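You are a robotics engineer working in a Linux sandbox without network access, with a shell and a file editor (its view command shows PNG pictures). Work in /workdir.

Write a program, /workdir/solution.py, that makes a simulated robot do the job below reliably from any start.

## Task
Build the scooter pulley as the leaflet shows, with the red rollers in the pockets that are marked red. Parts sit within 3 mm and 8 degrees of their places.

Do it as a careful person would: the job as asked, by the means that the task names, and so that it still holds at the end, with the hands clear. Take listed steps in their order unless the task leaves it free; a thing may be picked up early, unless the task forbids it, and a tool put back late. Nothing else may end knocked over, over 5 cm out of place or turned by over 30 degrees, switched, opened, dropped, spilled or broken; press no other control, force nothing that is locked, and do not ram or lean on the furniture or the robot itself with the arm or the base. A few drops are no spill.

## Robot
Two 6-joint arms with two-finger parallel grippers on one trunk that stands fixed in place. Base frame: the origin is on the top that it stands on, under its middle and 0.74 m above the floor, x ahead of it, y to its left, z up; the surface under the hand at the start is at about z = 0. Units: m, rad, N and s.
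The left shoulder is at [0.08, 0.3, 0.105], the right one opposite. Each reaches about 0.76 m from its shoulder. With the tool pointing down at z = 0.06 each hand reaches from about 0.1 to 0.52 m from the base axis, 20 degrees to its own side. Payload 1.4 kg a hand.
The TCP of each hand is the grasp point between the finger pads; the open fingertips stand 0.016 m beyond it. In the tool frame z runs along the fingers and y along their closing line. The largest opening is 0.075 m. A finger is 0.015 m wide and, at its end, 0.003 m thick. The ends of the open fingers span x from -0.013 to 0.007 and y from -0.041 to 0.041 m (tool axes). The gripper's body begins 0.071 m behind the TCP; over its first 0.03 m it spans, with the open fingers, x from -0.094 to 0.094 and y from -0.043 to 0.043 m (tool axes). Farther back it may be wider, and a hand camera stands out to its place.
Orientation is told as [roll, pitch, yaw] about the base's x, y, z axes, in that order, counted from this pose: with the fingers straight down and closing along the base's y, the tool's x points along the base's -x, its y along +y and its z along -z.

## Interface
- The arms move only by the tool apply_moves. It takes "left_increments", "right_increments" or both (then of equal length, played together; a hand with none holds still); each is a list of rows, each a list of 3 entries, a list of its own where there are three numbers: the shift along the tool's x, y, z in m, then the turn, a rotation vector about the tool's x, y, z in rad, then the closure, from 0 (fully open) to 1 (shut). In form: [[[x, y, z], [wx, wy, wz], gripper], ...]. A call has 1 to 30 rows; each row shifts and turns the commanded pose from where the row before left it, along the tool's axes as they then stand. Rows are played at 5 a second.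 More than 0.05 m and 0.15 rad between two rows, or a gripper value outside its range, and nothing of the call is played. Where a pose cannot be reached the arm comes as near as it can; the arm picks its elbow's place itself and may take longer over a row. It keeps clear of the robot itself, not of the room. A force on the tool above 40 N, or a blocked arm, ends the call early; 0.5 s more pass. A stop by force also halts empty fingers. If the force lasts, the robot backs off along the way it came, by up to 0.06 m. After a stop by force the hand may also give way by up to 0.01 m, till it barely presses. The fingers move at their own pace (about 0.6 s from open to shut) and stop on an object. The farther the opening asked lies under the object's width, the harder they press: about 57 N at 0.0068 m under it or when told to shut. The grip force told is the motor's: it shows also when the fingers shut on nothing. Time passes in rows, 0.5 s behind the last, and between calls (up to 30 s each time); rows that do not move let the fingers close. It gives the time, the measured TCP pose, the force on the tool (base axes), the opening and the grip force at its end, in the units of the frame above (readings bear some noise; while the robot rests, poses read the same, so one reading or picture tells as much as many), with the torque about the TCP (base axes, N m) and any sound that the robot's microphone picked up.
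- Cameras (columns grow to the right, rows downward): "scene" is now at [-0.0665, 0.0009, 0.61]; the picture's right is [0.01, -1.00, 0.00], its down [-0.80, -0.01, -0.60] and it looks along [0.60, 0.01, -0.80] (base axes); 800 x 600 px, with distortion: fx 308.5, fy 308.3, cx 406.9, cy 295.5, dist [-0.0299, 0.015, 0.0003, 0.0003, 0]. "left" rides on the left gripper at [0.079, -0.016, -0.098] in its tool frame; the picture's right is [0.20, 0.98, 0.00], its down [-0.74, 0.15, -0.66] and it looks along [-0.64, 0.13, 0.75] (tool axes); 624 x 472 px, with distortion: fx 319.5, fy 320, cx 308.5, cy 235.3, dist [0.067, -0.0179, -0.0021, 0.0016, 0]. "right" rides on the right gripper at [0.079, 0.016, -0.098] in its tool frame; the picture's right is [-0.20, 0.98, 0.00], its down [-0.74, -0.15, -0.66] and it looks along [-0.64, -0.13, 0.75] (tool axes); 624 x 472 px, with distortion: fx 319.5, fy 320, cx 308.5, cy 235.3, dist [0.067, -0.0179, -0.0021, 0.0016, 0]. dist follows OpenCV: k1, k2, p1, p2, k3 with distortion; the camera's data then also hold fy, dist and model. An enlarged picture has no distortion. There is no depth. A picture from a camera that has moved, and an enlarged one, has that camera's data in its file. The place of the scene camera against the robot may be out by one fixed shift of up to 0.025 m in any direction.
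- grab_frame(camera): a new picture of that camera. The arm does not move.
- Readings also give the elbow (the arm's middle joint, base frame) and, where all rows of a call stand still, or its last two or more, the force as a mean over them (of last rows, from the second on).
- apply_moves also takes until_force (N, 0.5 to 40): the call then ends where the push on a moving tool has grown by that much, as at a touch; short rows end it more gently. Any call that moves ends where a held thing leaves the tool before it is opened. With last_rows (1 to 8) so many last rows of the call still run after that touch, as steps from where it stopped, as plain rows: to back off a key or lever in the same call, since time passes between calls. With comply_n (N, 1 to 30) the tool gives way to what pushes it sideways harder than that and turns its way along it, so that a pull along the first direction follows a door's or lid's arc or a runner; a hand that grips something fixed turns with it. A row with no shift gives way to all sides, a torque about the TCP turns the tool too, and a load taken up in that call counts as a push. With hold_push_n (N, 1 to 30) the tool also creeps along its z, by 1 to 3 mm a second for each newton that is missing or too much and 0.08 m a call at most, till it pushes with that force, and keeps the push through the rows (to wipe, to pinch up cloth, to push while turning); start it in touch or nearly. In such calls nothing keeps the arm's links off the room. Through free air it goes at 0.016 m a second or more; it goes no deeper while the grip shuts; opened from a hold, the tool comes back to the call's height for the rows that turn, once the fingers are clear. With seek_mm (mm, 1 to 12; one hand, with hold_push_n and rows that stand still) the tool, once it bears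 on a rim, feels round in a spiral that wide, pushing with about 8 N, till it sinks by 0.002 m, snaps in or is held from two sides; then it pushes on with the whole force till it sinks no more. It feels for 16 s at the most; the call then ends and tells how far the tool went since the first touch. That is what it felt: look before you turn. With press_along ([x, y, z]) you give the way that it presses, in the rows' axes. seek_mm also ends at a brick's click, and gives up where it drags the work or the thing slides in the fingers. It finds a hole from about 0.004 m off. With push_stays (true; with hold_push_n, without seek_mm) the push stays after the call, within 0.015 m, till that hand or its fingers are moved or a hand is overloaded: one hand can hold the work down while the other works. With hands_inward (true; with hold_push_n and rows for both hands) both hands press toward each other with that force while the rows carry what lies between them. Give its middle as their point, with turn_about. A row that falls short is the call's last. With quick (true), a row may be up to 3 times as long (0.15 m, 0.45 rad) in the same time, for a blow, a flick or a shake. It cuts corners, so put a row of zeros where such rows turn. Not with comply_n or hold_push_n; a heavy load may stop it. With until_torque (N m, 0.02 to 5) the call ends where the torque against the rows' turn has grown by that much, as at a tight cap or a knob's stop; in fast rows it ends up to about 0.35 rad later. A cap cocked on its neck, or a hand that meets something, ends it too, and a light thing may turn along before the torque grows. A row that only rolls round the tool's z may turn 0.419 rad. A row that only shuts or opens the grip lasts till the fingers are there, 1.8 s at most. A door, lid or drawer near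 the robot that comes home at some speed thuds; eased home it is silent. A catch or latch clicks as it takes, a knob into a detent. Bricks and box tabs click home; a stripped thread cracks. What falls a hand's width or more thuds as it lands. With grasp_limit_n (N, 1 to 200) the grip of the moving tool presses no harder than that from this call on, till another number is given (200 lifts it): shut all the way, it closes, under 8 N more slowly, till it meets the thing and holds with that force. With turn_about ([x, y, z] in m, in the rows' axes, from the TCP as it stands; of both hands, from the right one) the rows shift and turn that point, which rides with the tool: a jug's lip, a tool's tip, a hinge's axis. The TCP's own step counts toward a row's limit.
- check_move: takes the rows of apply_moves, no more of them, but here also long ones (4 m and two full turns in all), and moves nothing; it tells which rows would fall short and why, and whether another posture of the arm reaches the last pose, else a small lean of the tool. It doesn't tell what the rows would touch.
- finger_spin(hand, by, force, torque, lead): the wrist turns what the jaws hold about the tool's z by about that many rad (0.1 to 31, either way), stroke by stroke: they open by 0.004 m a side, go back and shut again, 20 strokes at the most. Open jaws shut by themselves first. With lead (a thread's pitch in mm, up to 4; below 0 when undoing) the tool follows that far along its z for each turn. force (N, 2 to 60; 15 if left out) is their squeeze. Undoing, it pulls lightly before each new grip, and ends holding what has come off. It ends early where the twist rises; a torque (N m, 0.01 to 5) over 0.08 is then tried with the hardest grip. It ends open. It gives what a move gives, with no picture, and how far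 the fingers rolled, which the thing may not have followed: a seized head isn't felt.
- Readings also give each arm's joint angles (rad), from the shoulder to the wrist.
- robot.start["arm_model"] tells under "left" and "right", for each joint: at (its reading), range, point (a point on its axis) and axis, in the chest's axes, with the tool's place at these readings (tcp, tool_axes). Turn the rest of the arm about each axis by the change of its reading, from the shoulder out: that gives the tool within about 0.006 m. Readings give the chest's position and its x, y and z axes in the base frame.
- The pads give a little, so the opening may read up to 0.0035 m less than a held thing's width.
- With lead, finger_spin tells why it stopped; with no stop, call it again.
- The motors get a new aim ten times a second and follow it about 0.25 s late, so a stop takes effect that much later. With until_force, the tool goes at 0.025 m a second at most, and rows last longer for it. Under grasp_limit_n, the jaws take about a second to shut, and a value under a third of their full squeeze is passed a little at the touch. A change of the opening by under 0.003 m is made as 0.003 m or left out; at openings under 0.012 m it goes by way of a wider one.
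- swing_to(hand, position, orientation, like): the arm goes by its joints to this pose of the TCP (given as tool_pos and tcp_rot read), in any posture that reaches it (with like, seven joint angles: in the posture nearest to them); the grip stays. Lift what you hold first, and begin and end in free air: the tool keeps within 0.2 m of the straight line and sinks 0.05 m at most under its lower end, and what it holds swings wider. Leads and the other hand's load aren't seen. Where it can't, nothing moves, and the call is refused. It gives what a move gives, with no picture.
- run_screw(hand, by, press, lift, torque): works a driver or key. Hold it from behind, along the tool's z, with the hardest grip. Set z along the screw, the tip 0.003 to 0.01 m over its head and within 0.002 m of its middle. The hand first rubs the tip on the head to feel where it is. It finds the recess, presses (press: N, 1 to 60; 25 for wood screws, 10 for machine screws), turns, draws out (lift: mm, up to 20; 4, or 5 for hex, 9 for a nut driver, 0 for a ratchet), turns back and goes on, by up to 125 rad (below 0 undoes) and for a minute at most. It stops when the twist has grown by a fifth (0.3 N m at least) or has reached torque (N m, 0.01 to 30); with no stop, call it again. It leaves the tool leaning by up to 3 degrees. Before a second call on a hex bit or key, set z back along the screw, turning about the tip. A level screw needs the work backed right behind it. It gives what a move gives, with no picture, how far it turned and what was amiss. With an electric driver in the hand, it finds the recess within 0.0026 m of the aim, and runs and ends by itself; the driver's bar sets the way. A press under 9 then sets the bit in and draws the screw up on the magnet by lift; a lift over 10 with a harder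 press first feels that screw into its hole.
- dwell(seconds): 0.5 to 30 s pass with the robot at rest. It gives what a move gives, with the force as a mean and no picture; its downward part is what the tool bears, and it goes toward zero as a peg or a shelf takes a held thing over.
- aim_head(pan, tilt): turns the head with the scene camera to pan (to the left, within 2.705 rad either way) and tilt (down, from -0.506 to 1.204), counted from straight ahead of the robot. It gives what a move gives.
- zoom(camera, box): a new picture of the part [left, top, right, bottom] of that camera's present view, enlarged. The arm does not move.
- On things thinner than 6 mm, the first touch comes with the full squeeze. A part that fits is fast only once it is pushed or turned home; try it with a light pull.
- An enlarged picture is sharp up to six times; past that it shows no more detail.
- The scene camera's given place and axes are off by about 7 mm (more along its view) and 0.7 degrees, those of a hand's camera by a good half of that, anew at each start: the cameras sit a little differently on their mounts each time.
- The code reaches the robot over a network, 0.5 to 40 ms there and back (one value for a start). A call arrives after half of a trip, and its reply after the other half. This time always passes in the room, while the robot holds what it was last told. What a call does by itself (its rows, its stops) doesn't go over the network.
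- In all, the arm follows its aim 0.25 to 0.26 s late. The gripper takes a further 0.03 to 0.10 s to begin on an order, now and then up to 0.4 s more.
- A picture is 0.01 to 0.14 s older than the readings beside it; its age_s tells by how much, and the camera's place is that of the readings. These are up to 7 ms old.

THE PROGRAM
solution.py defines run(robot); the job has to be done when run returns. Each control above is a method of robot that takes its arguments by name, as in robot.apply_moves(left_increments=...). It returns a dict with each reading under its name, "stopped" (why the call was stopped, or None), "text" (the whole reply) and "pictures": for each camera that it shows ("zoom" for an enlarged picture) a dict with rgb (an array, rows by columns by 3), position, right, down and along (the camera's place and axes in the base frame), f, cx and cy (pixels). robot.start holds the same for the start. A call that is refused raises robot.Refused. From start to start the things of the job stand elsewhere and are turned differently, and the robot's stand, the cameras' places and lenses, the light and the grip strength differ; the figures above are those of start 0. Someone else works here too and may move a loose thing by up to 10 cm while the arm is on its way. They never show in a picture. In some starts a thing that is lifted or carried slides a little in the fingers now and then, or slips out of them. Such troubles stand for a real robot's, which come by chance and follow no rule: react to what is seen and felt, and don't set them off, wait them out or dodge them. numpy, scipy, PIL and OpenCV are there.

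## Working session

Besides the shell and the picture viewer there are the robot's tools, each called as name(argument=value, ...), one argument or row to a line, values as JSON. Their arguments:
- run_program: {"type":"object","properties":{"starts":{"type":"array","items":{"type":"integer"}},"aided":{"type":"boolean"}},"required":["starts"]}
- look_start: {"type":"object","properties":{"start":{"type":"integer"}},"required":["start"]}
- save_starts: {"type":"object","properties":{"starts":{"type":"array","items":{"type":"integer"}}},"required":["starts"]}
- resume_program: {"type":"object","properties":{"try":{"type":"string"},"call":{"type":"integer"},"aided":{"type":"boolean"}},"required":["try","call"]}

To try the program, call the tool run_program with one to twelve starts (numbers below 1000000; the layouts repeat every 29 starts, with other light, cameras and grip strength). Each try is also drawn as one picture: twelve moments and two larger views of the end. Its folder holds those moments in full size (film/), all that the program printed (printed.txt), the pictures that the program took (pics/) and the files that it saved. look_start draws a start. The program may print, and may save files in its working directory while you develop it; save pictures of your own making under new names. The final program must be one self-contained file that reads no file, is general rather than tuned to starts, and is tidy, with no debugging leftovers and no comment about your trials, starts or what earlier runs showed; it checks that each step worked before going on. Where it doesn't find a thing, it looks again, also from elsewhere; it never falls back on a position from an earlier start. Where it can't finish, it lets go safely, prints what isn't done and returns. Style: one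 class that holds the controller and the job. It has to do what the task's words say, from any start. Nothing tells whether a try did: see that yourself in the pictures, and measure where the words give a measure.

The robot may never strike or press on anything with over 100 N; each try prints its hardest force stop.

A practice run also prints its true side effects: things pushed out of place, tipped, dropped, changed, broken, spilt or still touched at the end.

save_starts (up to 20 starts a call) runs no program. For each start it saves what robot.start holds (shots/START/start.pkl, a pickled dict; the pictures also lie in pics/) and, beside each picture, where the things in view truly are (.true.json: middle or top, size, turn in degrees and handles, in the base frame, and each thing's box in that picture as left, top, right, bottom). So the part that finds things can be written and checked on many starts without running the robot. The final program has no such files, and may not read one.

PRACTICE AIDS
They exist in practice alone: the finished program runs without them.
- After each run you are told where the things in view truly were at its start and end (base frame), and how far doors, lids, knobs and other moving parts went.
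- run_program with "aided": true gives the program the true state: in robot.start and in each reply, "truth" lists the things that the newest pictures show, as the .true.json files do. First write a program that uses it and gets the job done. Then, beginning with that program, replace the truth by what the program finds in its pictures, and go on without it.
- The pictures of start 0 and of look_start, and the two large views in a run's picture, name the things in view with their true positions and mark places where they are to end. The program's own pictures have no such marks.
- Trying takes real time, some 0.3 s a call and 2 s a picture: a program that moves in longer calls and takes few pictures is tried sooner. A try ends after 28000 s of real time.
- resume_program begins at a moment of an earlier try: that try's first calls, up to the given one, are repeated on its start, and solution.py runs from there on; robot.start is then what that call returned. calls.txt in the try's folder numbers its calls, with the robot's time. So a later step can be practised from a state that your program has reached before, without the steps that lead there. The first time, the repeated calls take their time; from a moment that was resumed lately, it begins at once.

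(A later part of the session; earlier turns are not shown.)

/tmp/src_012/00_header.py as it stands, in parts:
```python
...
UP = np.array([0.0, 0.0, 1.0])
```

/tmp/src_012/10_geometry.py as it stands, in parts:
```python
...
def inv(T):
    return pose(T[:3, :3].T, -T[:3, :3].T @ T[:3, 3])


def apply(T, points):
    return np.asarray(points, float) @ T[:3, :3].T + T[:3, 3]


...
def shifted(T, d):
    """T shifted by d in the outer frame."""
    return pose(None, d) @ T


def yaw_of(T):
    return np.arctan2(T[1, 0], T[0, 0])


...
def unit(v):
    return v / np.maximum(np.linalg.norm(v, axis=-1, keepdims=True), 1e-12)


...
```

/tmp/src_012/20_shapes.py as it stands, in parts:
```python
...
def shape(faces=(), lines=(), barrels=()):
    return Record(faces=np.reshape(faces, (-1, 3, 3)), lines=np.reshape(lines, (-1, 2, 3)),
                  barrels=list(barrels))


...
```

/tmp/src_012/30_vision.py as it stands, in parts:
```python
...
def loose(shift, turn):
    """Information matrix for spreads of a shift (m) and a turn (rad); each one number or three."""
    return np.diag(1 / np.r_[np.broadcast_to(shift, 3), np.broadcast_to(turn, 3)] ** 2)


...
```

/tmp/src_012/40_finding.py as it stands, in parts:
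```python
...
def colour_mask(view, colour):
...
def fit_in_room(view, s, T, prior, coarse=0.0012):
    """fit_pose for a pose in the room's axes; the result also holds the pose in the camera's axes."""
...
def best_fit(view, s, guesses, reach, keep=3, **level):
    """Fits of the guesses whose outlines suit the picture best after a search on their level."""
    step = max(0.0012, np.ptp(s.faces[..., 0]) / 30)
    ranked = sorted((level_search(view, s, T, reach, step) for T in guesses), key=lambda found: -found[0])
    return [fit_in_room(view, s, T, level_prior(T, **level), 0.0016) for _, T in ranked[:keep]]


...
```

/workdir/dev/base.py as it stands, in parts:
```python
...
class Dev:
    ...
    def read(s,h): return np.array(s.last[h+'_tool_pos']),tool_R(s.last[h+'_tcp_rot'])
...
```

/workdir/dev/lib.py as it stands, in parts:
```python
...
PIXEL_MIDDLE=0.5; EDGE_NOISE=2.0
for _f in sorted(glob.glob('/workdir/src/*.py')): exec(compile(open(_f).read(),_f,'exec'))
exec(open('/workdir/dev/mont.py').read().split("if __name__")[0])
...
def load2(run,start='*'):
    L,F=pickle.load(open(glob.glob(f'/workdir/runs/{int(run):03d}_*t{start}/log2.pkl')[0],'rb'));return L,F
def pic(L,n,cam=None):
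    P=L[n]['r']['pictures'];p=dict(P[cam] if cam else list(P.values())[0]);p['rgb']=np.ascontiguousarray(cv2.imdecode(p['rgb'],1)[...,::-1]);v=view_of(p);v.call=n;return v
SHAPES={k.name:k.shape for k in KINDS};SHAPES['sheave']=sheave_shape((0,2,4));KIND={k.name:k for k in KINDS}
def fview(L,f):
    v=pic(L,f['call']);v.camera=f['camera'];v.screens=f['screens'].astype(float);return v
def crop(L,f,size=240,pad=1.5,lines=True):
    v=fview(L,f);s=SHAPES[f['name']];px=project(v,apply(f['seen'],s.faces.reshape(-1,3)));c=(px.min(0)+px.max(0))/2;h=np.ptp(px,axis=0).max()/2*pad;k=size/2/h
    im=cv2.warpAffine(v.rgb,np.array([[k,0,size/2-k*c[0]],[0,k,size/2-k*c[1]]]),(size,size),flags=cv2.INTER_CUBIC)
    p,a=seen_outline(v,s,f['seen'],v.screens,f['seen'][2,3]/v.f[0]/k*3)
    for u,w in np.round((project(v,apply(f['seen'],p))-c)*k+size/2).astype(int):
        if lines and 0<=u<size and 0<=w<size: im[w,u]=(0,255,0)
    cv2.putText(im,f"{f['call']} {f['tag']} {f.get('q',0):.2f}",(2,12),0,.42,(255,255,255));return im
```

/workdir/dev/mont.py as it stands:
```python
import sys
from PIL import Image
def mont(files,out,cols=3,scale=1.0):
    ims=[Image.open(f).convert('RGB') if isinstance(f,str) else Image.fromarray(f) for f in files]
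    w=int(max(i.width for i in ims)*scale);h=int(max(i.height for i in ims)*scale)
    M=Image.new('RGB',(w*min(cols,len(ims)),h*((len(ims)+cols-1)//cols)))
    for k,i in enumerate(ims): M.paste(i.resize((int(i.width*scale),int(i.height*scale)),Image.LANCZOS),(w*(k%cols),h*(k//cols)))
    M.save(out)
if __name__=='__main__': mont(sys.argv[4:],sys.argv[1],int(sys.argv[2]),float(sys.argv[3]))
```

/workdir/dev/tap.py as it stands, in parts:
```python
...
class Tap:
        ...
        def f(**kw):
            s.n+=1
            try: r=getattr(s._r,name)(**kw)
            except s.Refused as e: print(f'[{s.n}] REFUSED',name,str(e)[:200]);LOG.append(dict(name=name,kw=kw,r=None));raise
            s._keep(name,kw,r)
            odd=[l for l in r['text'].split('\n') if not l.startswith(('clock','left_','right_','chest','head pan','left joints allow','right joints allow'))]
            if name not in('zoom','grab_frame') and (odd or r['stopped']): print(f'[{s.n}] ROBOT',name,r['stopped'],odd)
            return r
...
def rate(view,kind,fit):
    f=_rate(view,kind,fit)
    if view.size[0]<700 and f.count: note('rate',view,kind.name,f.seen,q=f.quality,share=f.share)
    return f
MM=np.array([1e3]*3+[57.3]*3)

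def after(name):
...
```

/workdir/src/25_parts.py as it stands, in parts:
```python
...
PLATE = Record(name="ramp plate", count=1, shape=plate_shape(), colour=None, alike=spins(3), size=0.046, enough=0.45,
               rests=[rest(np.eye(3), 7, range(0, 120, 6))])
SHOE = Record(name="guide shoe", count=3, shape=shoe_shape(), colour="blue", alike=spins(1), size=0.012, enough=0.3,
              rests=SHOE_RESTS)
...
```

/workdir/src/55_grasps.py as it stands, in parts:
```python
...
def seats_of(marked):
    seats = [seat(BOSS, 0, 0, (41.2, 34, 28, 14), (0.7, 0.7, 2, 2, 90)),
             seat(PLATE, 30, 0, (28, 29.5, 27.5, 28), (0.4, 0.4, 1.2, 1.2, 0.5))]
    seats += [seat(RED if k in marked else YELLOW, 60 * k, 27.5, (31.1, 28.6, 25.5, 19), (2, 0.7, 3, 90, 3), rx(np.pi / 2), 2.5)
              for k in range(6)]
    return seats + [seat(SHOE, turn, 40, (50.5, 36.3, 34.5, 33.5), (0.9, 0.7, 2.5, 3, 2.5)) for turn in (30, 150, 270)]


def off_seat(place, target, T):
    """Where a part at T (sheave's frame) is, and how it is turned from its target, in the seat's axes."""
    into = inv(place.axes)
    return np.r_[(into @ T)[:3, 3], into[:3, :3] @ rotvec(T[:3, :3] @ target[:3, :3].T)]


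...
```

View /workdir/runs/013_start0/film.png

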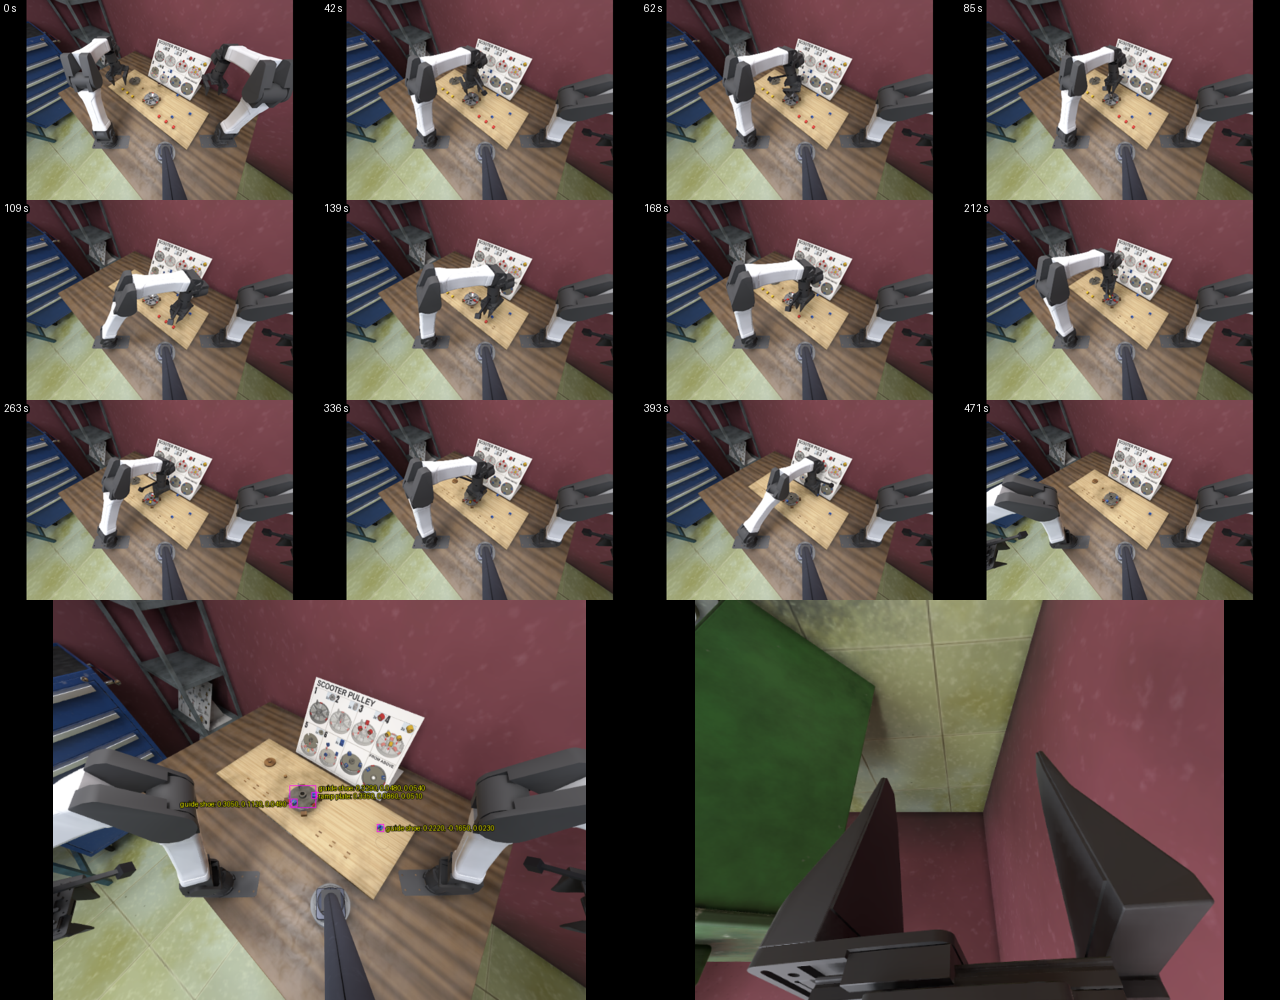

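```bash
cd /workdir && python - <<'E'
exec(open('dev/lib.py').read())
L,F=load2(13)
print([(n,e['kw'].get('camera')) for n,e in enumerate(L) if e['name']=='zoom' and n>205])
fs=[f for f in F if f['tag']=='seat'][-3:]
mont([cv2.resize(pic(L,n).rgb,(500,378)) for n in (227,246,276)]+[crop(L,f,378,1.6) for f in fs],'/workdir/pics/m1.png',3)
for n in (210,227,246,276):
    print(n,[(t['name'][:9],t.get('middle'),t.get('turn')) for t in L[n]['r'].get('truth',[]) if 'roller' not in t['name']])
print(L[276]['r']['truth'][0])
E
```

```text
Traceback (most recent call last):
  File "<stdin>", line 1, in <module>
  File "<string>", line 7, in <module>
  File "/workdir/src/70_job.py", line 3
    def sight(self, arm, part):
IndentationError: unexpected indent
```

View /workdir/pics/m1.png

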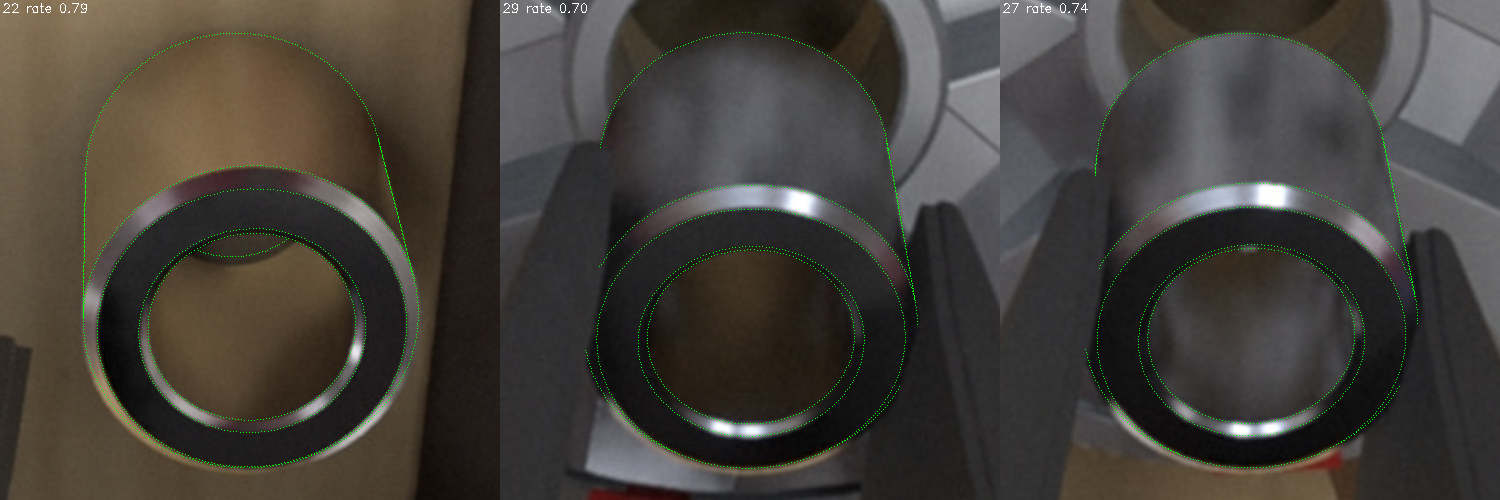

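```bash
cd /workdir && python - <<'E'
s=open('dev/lib.py').read()
s=s.replace("for _f in sorted(glob.glob('/workdir/src/*.py')): exec(compile(open(_f).read(),_f,'exec'))","open('/tmp/all.py','w').write(''.join(open(_f).read() for _f in sorted(glob.glob('/workdir/src/*.py'))));exec(compile(open('/tmp/all.py').read(),'/tmp/all.py','exec'))")
s+="MM=np.array([1e3]*3+[57.3]*3)\n"
open('dev/lib.py','w').write(s)
E
python - <<'E'
exec(open('dev/lib.py').read())
L,F=load2(13)
print([(n,e['kw'].get('camera')) for n,e in enumerate(L) if e['name']=='zoom' and n>205])
fs=[f for f in F if f['tag']=='seat'][-3:]
mont([cv2.resize(pic(L,n).rgb,(500,378)) for n in (227,246,276)]+[crop(L,f,378,1.6) for f in fs],'/workdir/pics/m1.png',3)
for n in (210,227,246,276):
    print(n,[(t['name'][:9],t.get('middle'),t.get('turn')) for t in L[n]['r'].get('truth',[]) if 'roller' not in t['name']])
print(L[276]['r']['truth'][0])
E
```

```text
[(210, 'left'), (214, 'left'), (220, 'left'), (222, 'left'), (227, 'left'), (231, 'left'), (238, 'left'), (240, 'left'), (246, 'left'), (249, 'scene'), (250, 'scene'), (251, 'scene'), (255, 'left'), (259, 'left'), (267, 'left'), (271, 'left'), (276, 'left')]
210 [('pulley bo', None, None), ('ramp plat', None, None), ('guide sho', None, None), ('guide sho', None, None), ('guide sho', None, None), ('pulley sh', None, None), ('pulley bo', None, None), ('leaflet', None, None)]
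227 [('pulley bo', None, None), ('ramp plat', None, None), ('guide sho', None, None), ('guide sho', None, None), ('guide sho', None, None), ('pulley sh', None, None), ('pulley bo', None, None), ('leaflet', None, None)]
246 [('pulley bo', None, None), ('ramp plat', None, None), ('guide sho', None, None), ('guide sho', None, None), ('guide sho', None, None), ('pulley sh', None, None), ('pulley bo', None, None), ('leaflet', None, None)]
276 [('pulley bo', None, None), ('ramp plat', None, None), ('guide sho', None, None), ('guide sho', None, None), ('guide sho', None, None), ('pulley sh', None, None), ('pulley bo', None, None), ('leaflet', None, None)]
{'name': 'red roller', 'centre': [0.361, 0.081, 0.034], 'size': [0.018, 0.018, 0.014], 'yaw': -10.0, 'tilt': 90, 'foot_top_z': [0.023, 0.045]}
```

View /workdir/pics/m1.png

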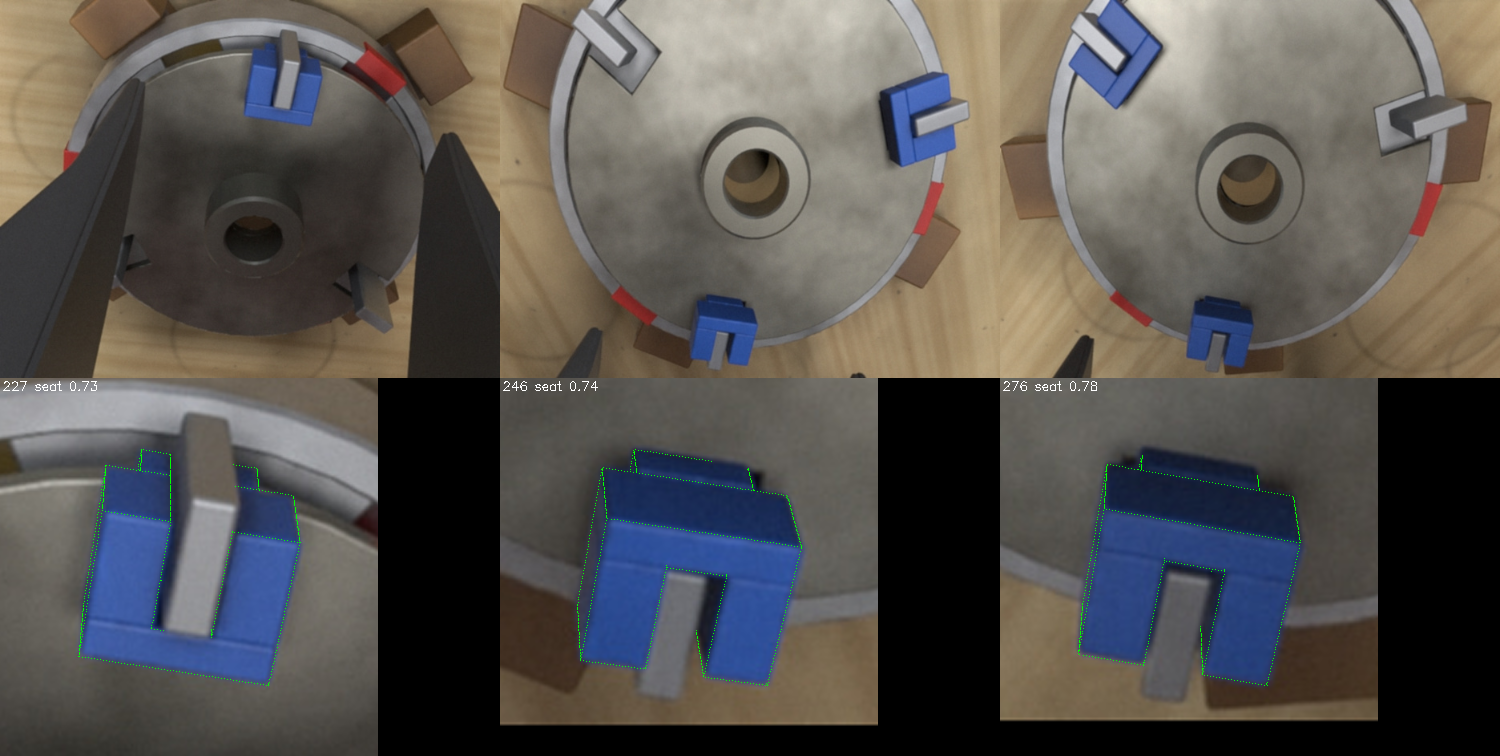

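```bash
cd /workdir && cat > /tmp/b.py <<'E'
exec(open('dev/lib.py').read())
L,F=load2(13)
if len(sys.argv)>1: exec(open(sys.argv[1]).read())
seats=seats_of((0,2,4))
def tru(n):
    t=L[n]['r']['truth'];S=[x for x in t if 'sheave' in x['name']][0];c=np.array(S['centre'])
    return [(round(np.hypot(*(np.array(x['centre'])-c)[:2])*1e3,1),round(x['centre'][2]*1e3-15),x.get('tilt')) for x in t if 'shoe' in x['name'] or 'plate' in x['name']]
for f in F:
    if f['tag']=='see' and f['call']>=210:
        v=fview(L,f);S=f['seen'];v.camera=inv(S);scr=v.screens
        v.screens=scr[:len(scr)-len(SHAPES['sheave'].faces)]
        p=fit_in_room(v,PLATE.shape,seats[1].home,loose(.005,.05));v.screens=np.r_[scr,apply(p.seen,PLATE.shape.faces)]
        print(f['call'],'plate',(off_seat(seats[1],seats[1].home,p.T)*MM).round(2),tru(f['call']))
        for s in seats[-3:]:
            fits=[rate(v,SHOE,x) for x in best_fit(v,SHOE.shape,[s.home,shifted(s.home,.005*UP)],.003,keep=2,shift=.01,height=.01,tilt=.03,yaw=.1)]
            if max(x.quality for x in fits)>.5: print('   ',round(np.degrees(yaw_of(s.axes))),unit((inv(s.home)@v.camera)[:3,3]).round(2),*[((off_seat(s,s.home,x.T)*MM).round(1).tolist(),round(float(x.quality),2)) for x in fits])
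E
python /tmp/b.py | sed 's/np.float64//g'
```

```text
210 plate [-0.12  0.51 26.93  0.24  0.05  0.11] [((0.0), 36, 0), ((190.9), 8, 0), ((190.0), 8, 0), ((275.7), 8, 0)]
220 plate [-0.37 -0.26 27.52  0.06 -0.31  0.3 ] [((0.0), 36, 0), ((40.5), 68, 0), ((190.0), 8, 0), ((275.7), 8, 0)]
222 plate [-0.34 -0.24 27.65  0.04 -0.27  0.33] [((0.0), 36, 0), ((40.5), 55, 1), ((190.0), 8, 0), ((275.7), 8, 0)]
    30 [0.41 0.11 0.9 ] ([-8.5, -1.3, 33.3, 0.3, 0.3, -1.8], 0.21) ([-7.0, -2.1, 41.4, -0.1, -0.1, 0.3], 0.67)
227 plate [-0.1  -0.15 27.35 -0.44 -0.68  2.9 ] [((0.0), 36, 0), ((40.5), 34, 0), ((190.0), 8, 0), ((275.7), 8, 0)]
    30 [0.4  0.1  0.91] ([-0.2, 0.1, 33.0, -0.8, 0.4, 0.8], 0.69) ([-0.2, 0.1, 33.0, -0.8, 0.4, 0.8], 0.71)
238 plate [ 0.36 -0.14 28.05 -0.2  -0.07  1.  ] [((0.0), 36, 0), ((40.5), 34, 0), ((38.6), 70, 1), ((275.7), 8, 0)]
    30 [-0.25  0.21  0.95] ([0.8, -0.3, 31.8, -0.0, 0.6, 0.0], 0.53) ([0.8, -0.3, 31.8, -0.0, 0.6, 0.0], 0.52)
240 plate [ 0.34 -0.19 27.93 -0.3   0.11  0.96] [((0.0), 36, 0), ((40.5), 34, 0), ((39.2), 54, 1), ((275.7), 8, 0)]
    -90 [-0.42 -0.11  0.9 ] ([5.2, 1.9, 42.2, -0.2, -0.1, 0.6], 0.72) ([7.8, 4.2, 31.1, 0.4, 0.1, -4.3], 0.36)
246 plate [ 0.39  0.15 27.69 -0.39 -0.19  0.81] [((1.0), 36, 0), ((40.5), 34, 0), ((38.9), 39, 5), ((275.7), 8, 0)]
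    30 [-0.26  0.2   0.95] ([0.8, -0.1, 31.8, 0.1, 0.7, -0.5], 0.51) ([1.0, -0.2, 31.5, -0.3, -0.6, -0.5], 0.53)
    -90 [-0.4  -0.1   0.91] ([0.1, 0.3, 37.0, -2.4, 0.4, 0.7], 0.75) ([0.1, 0.3, 37.1, -2.4, 0.4, 0.7], 0.72)
267 plate [ 0.23  0.69 27.91  0.23  0.01 -2.66] [((1.0), 36, 0), ((40.5), 34, 0), ((37.7), 65, 1), ((275.7), 8, 0)]
    30 [-0.07 -0.12  0.99] ([0.2, 0.3, 32.0, 0.6, 1.3, -1.2], 0.68) ([0.2, 0.3, 31.8, 0.6, 1.4, -1.2], 0.7)
271 plate [ 0.14  0.7  27.7   0.43  0.18 -2.74] [((1.0), 36, 0), ((40.5), 34, 0), ((38.6), 54, 1), ((275.7), 8, 0)]
    30 [-0.07 -0.12  0.99] ([0.6, 0.4, 30.7, 0.9, -1.6, -1.4], 0.77) ([0.5, 0.1, 32.9, 2.0, -1.8, -0.8], 0.72)
276 plate [ 0.08  0.69 27.65  0.55  0.11 -2.71] [((1.0), 36, 0), ((40.5), 34, 0), ((38.6), 39, 0), ((275.7), 8, 0)]
    30 [-0.06 -0.11  0.99] ([0.4, 0.0, 33.8, 2.3, -1.7, -0.7], 0.72) ([0.3, 0.0, 33.9, 2.3, -1.7, -0.7], 0.72)
    150 [-0.4  -0.1   0.91] ([-0.4, 0.2, 37.6, 1.3, -1.9, 1.1], 0.74) ([-0.4, 0.2, 37.7, 1.3, -1.8, 1.1], 0.74)
```

```bash
cd /workdir && python - <<'E'
exec(open('dev/lib.py').read())
L,F=load2(13)
fs=[f for f in F if f['tag']=='rate' and 159<f['call']<169]
print([(f['call'],f['q'],f['share']) for f in fs])
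n=fs[0]['call']
print([(t['centre']) for t in L[n]['r']['truth'] if 'yellow' in t['name']])
ims=[]
for k in (n,116,128,188):
    v=pic(L,k);r,g,b=np.moveaxis(np.log(cv2.GaussianBlur(v.rgb.astype(np.float32),(0,0),.7)+10),-1,0)
    ims+=[cv2.resize(v.rgb,(400,302)),cv2.resize(cv2.applyColorMap(np.clip((g-b)*160,0,255).astype(np.uint8),cv2.COLORMAP_JET)[...,::-1]//(2-colour_mask(v,'yellow')[...,None]),(400,302))]
mont(ims[::2]+ims[1::2],'/workdir/pics/m1.png',4)
E
```

```text
[(163, np.float64(0.0), 0.31034715757447134), (163, np.float64(0.0), 0.32187200914981073)]
[[0.344, 0.061, 0.034], [0.473, 0.316, 0.024], [0.31, 0.091, 0.034]]
```

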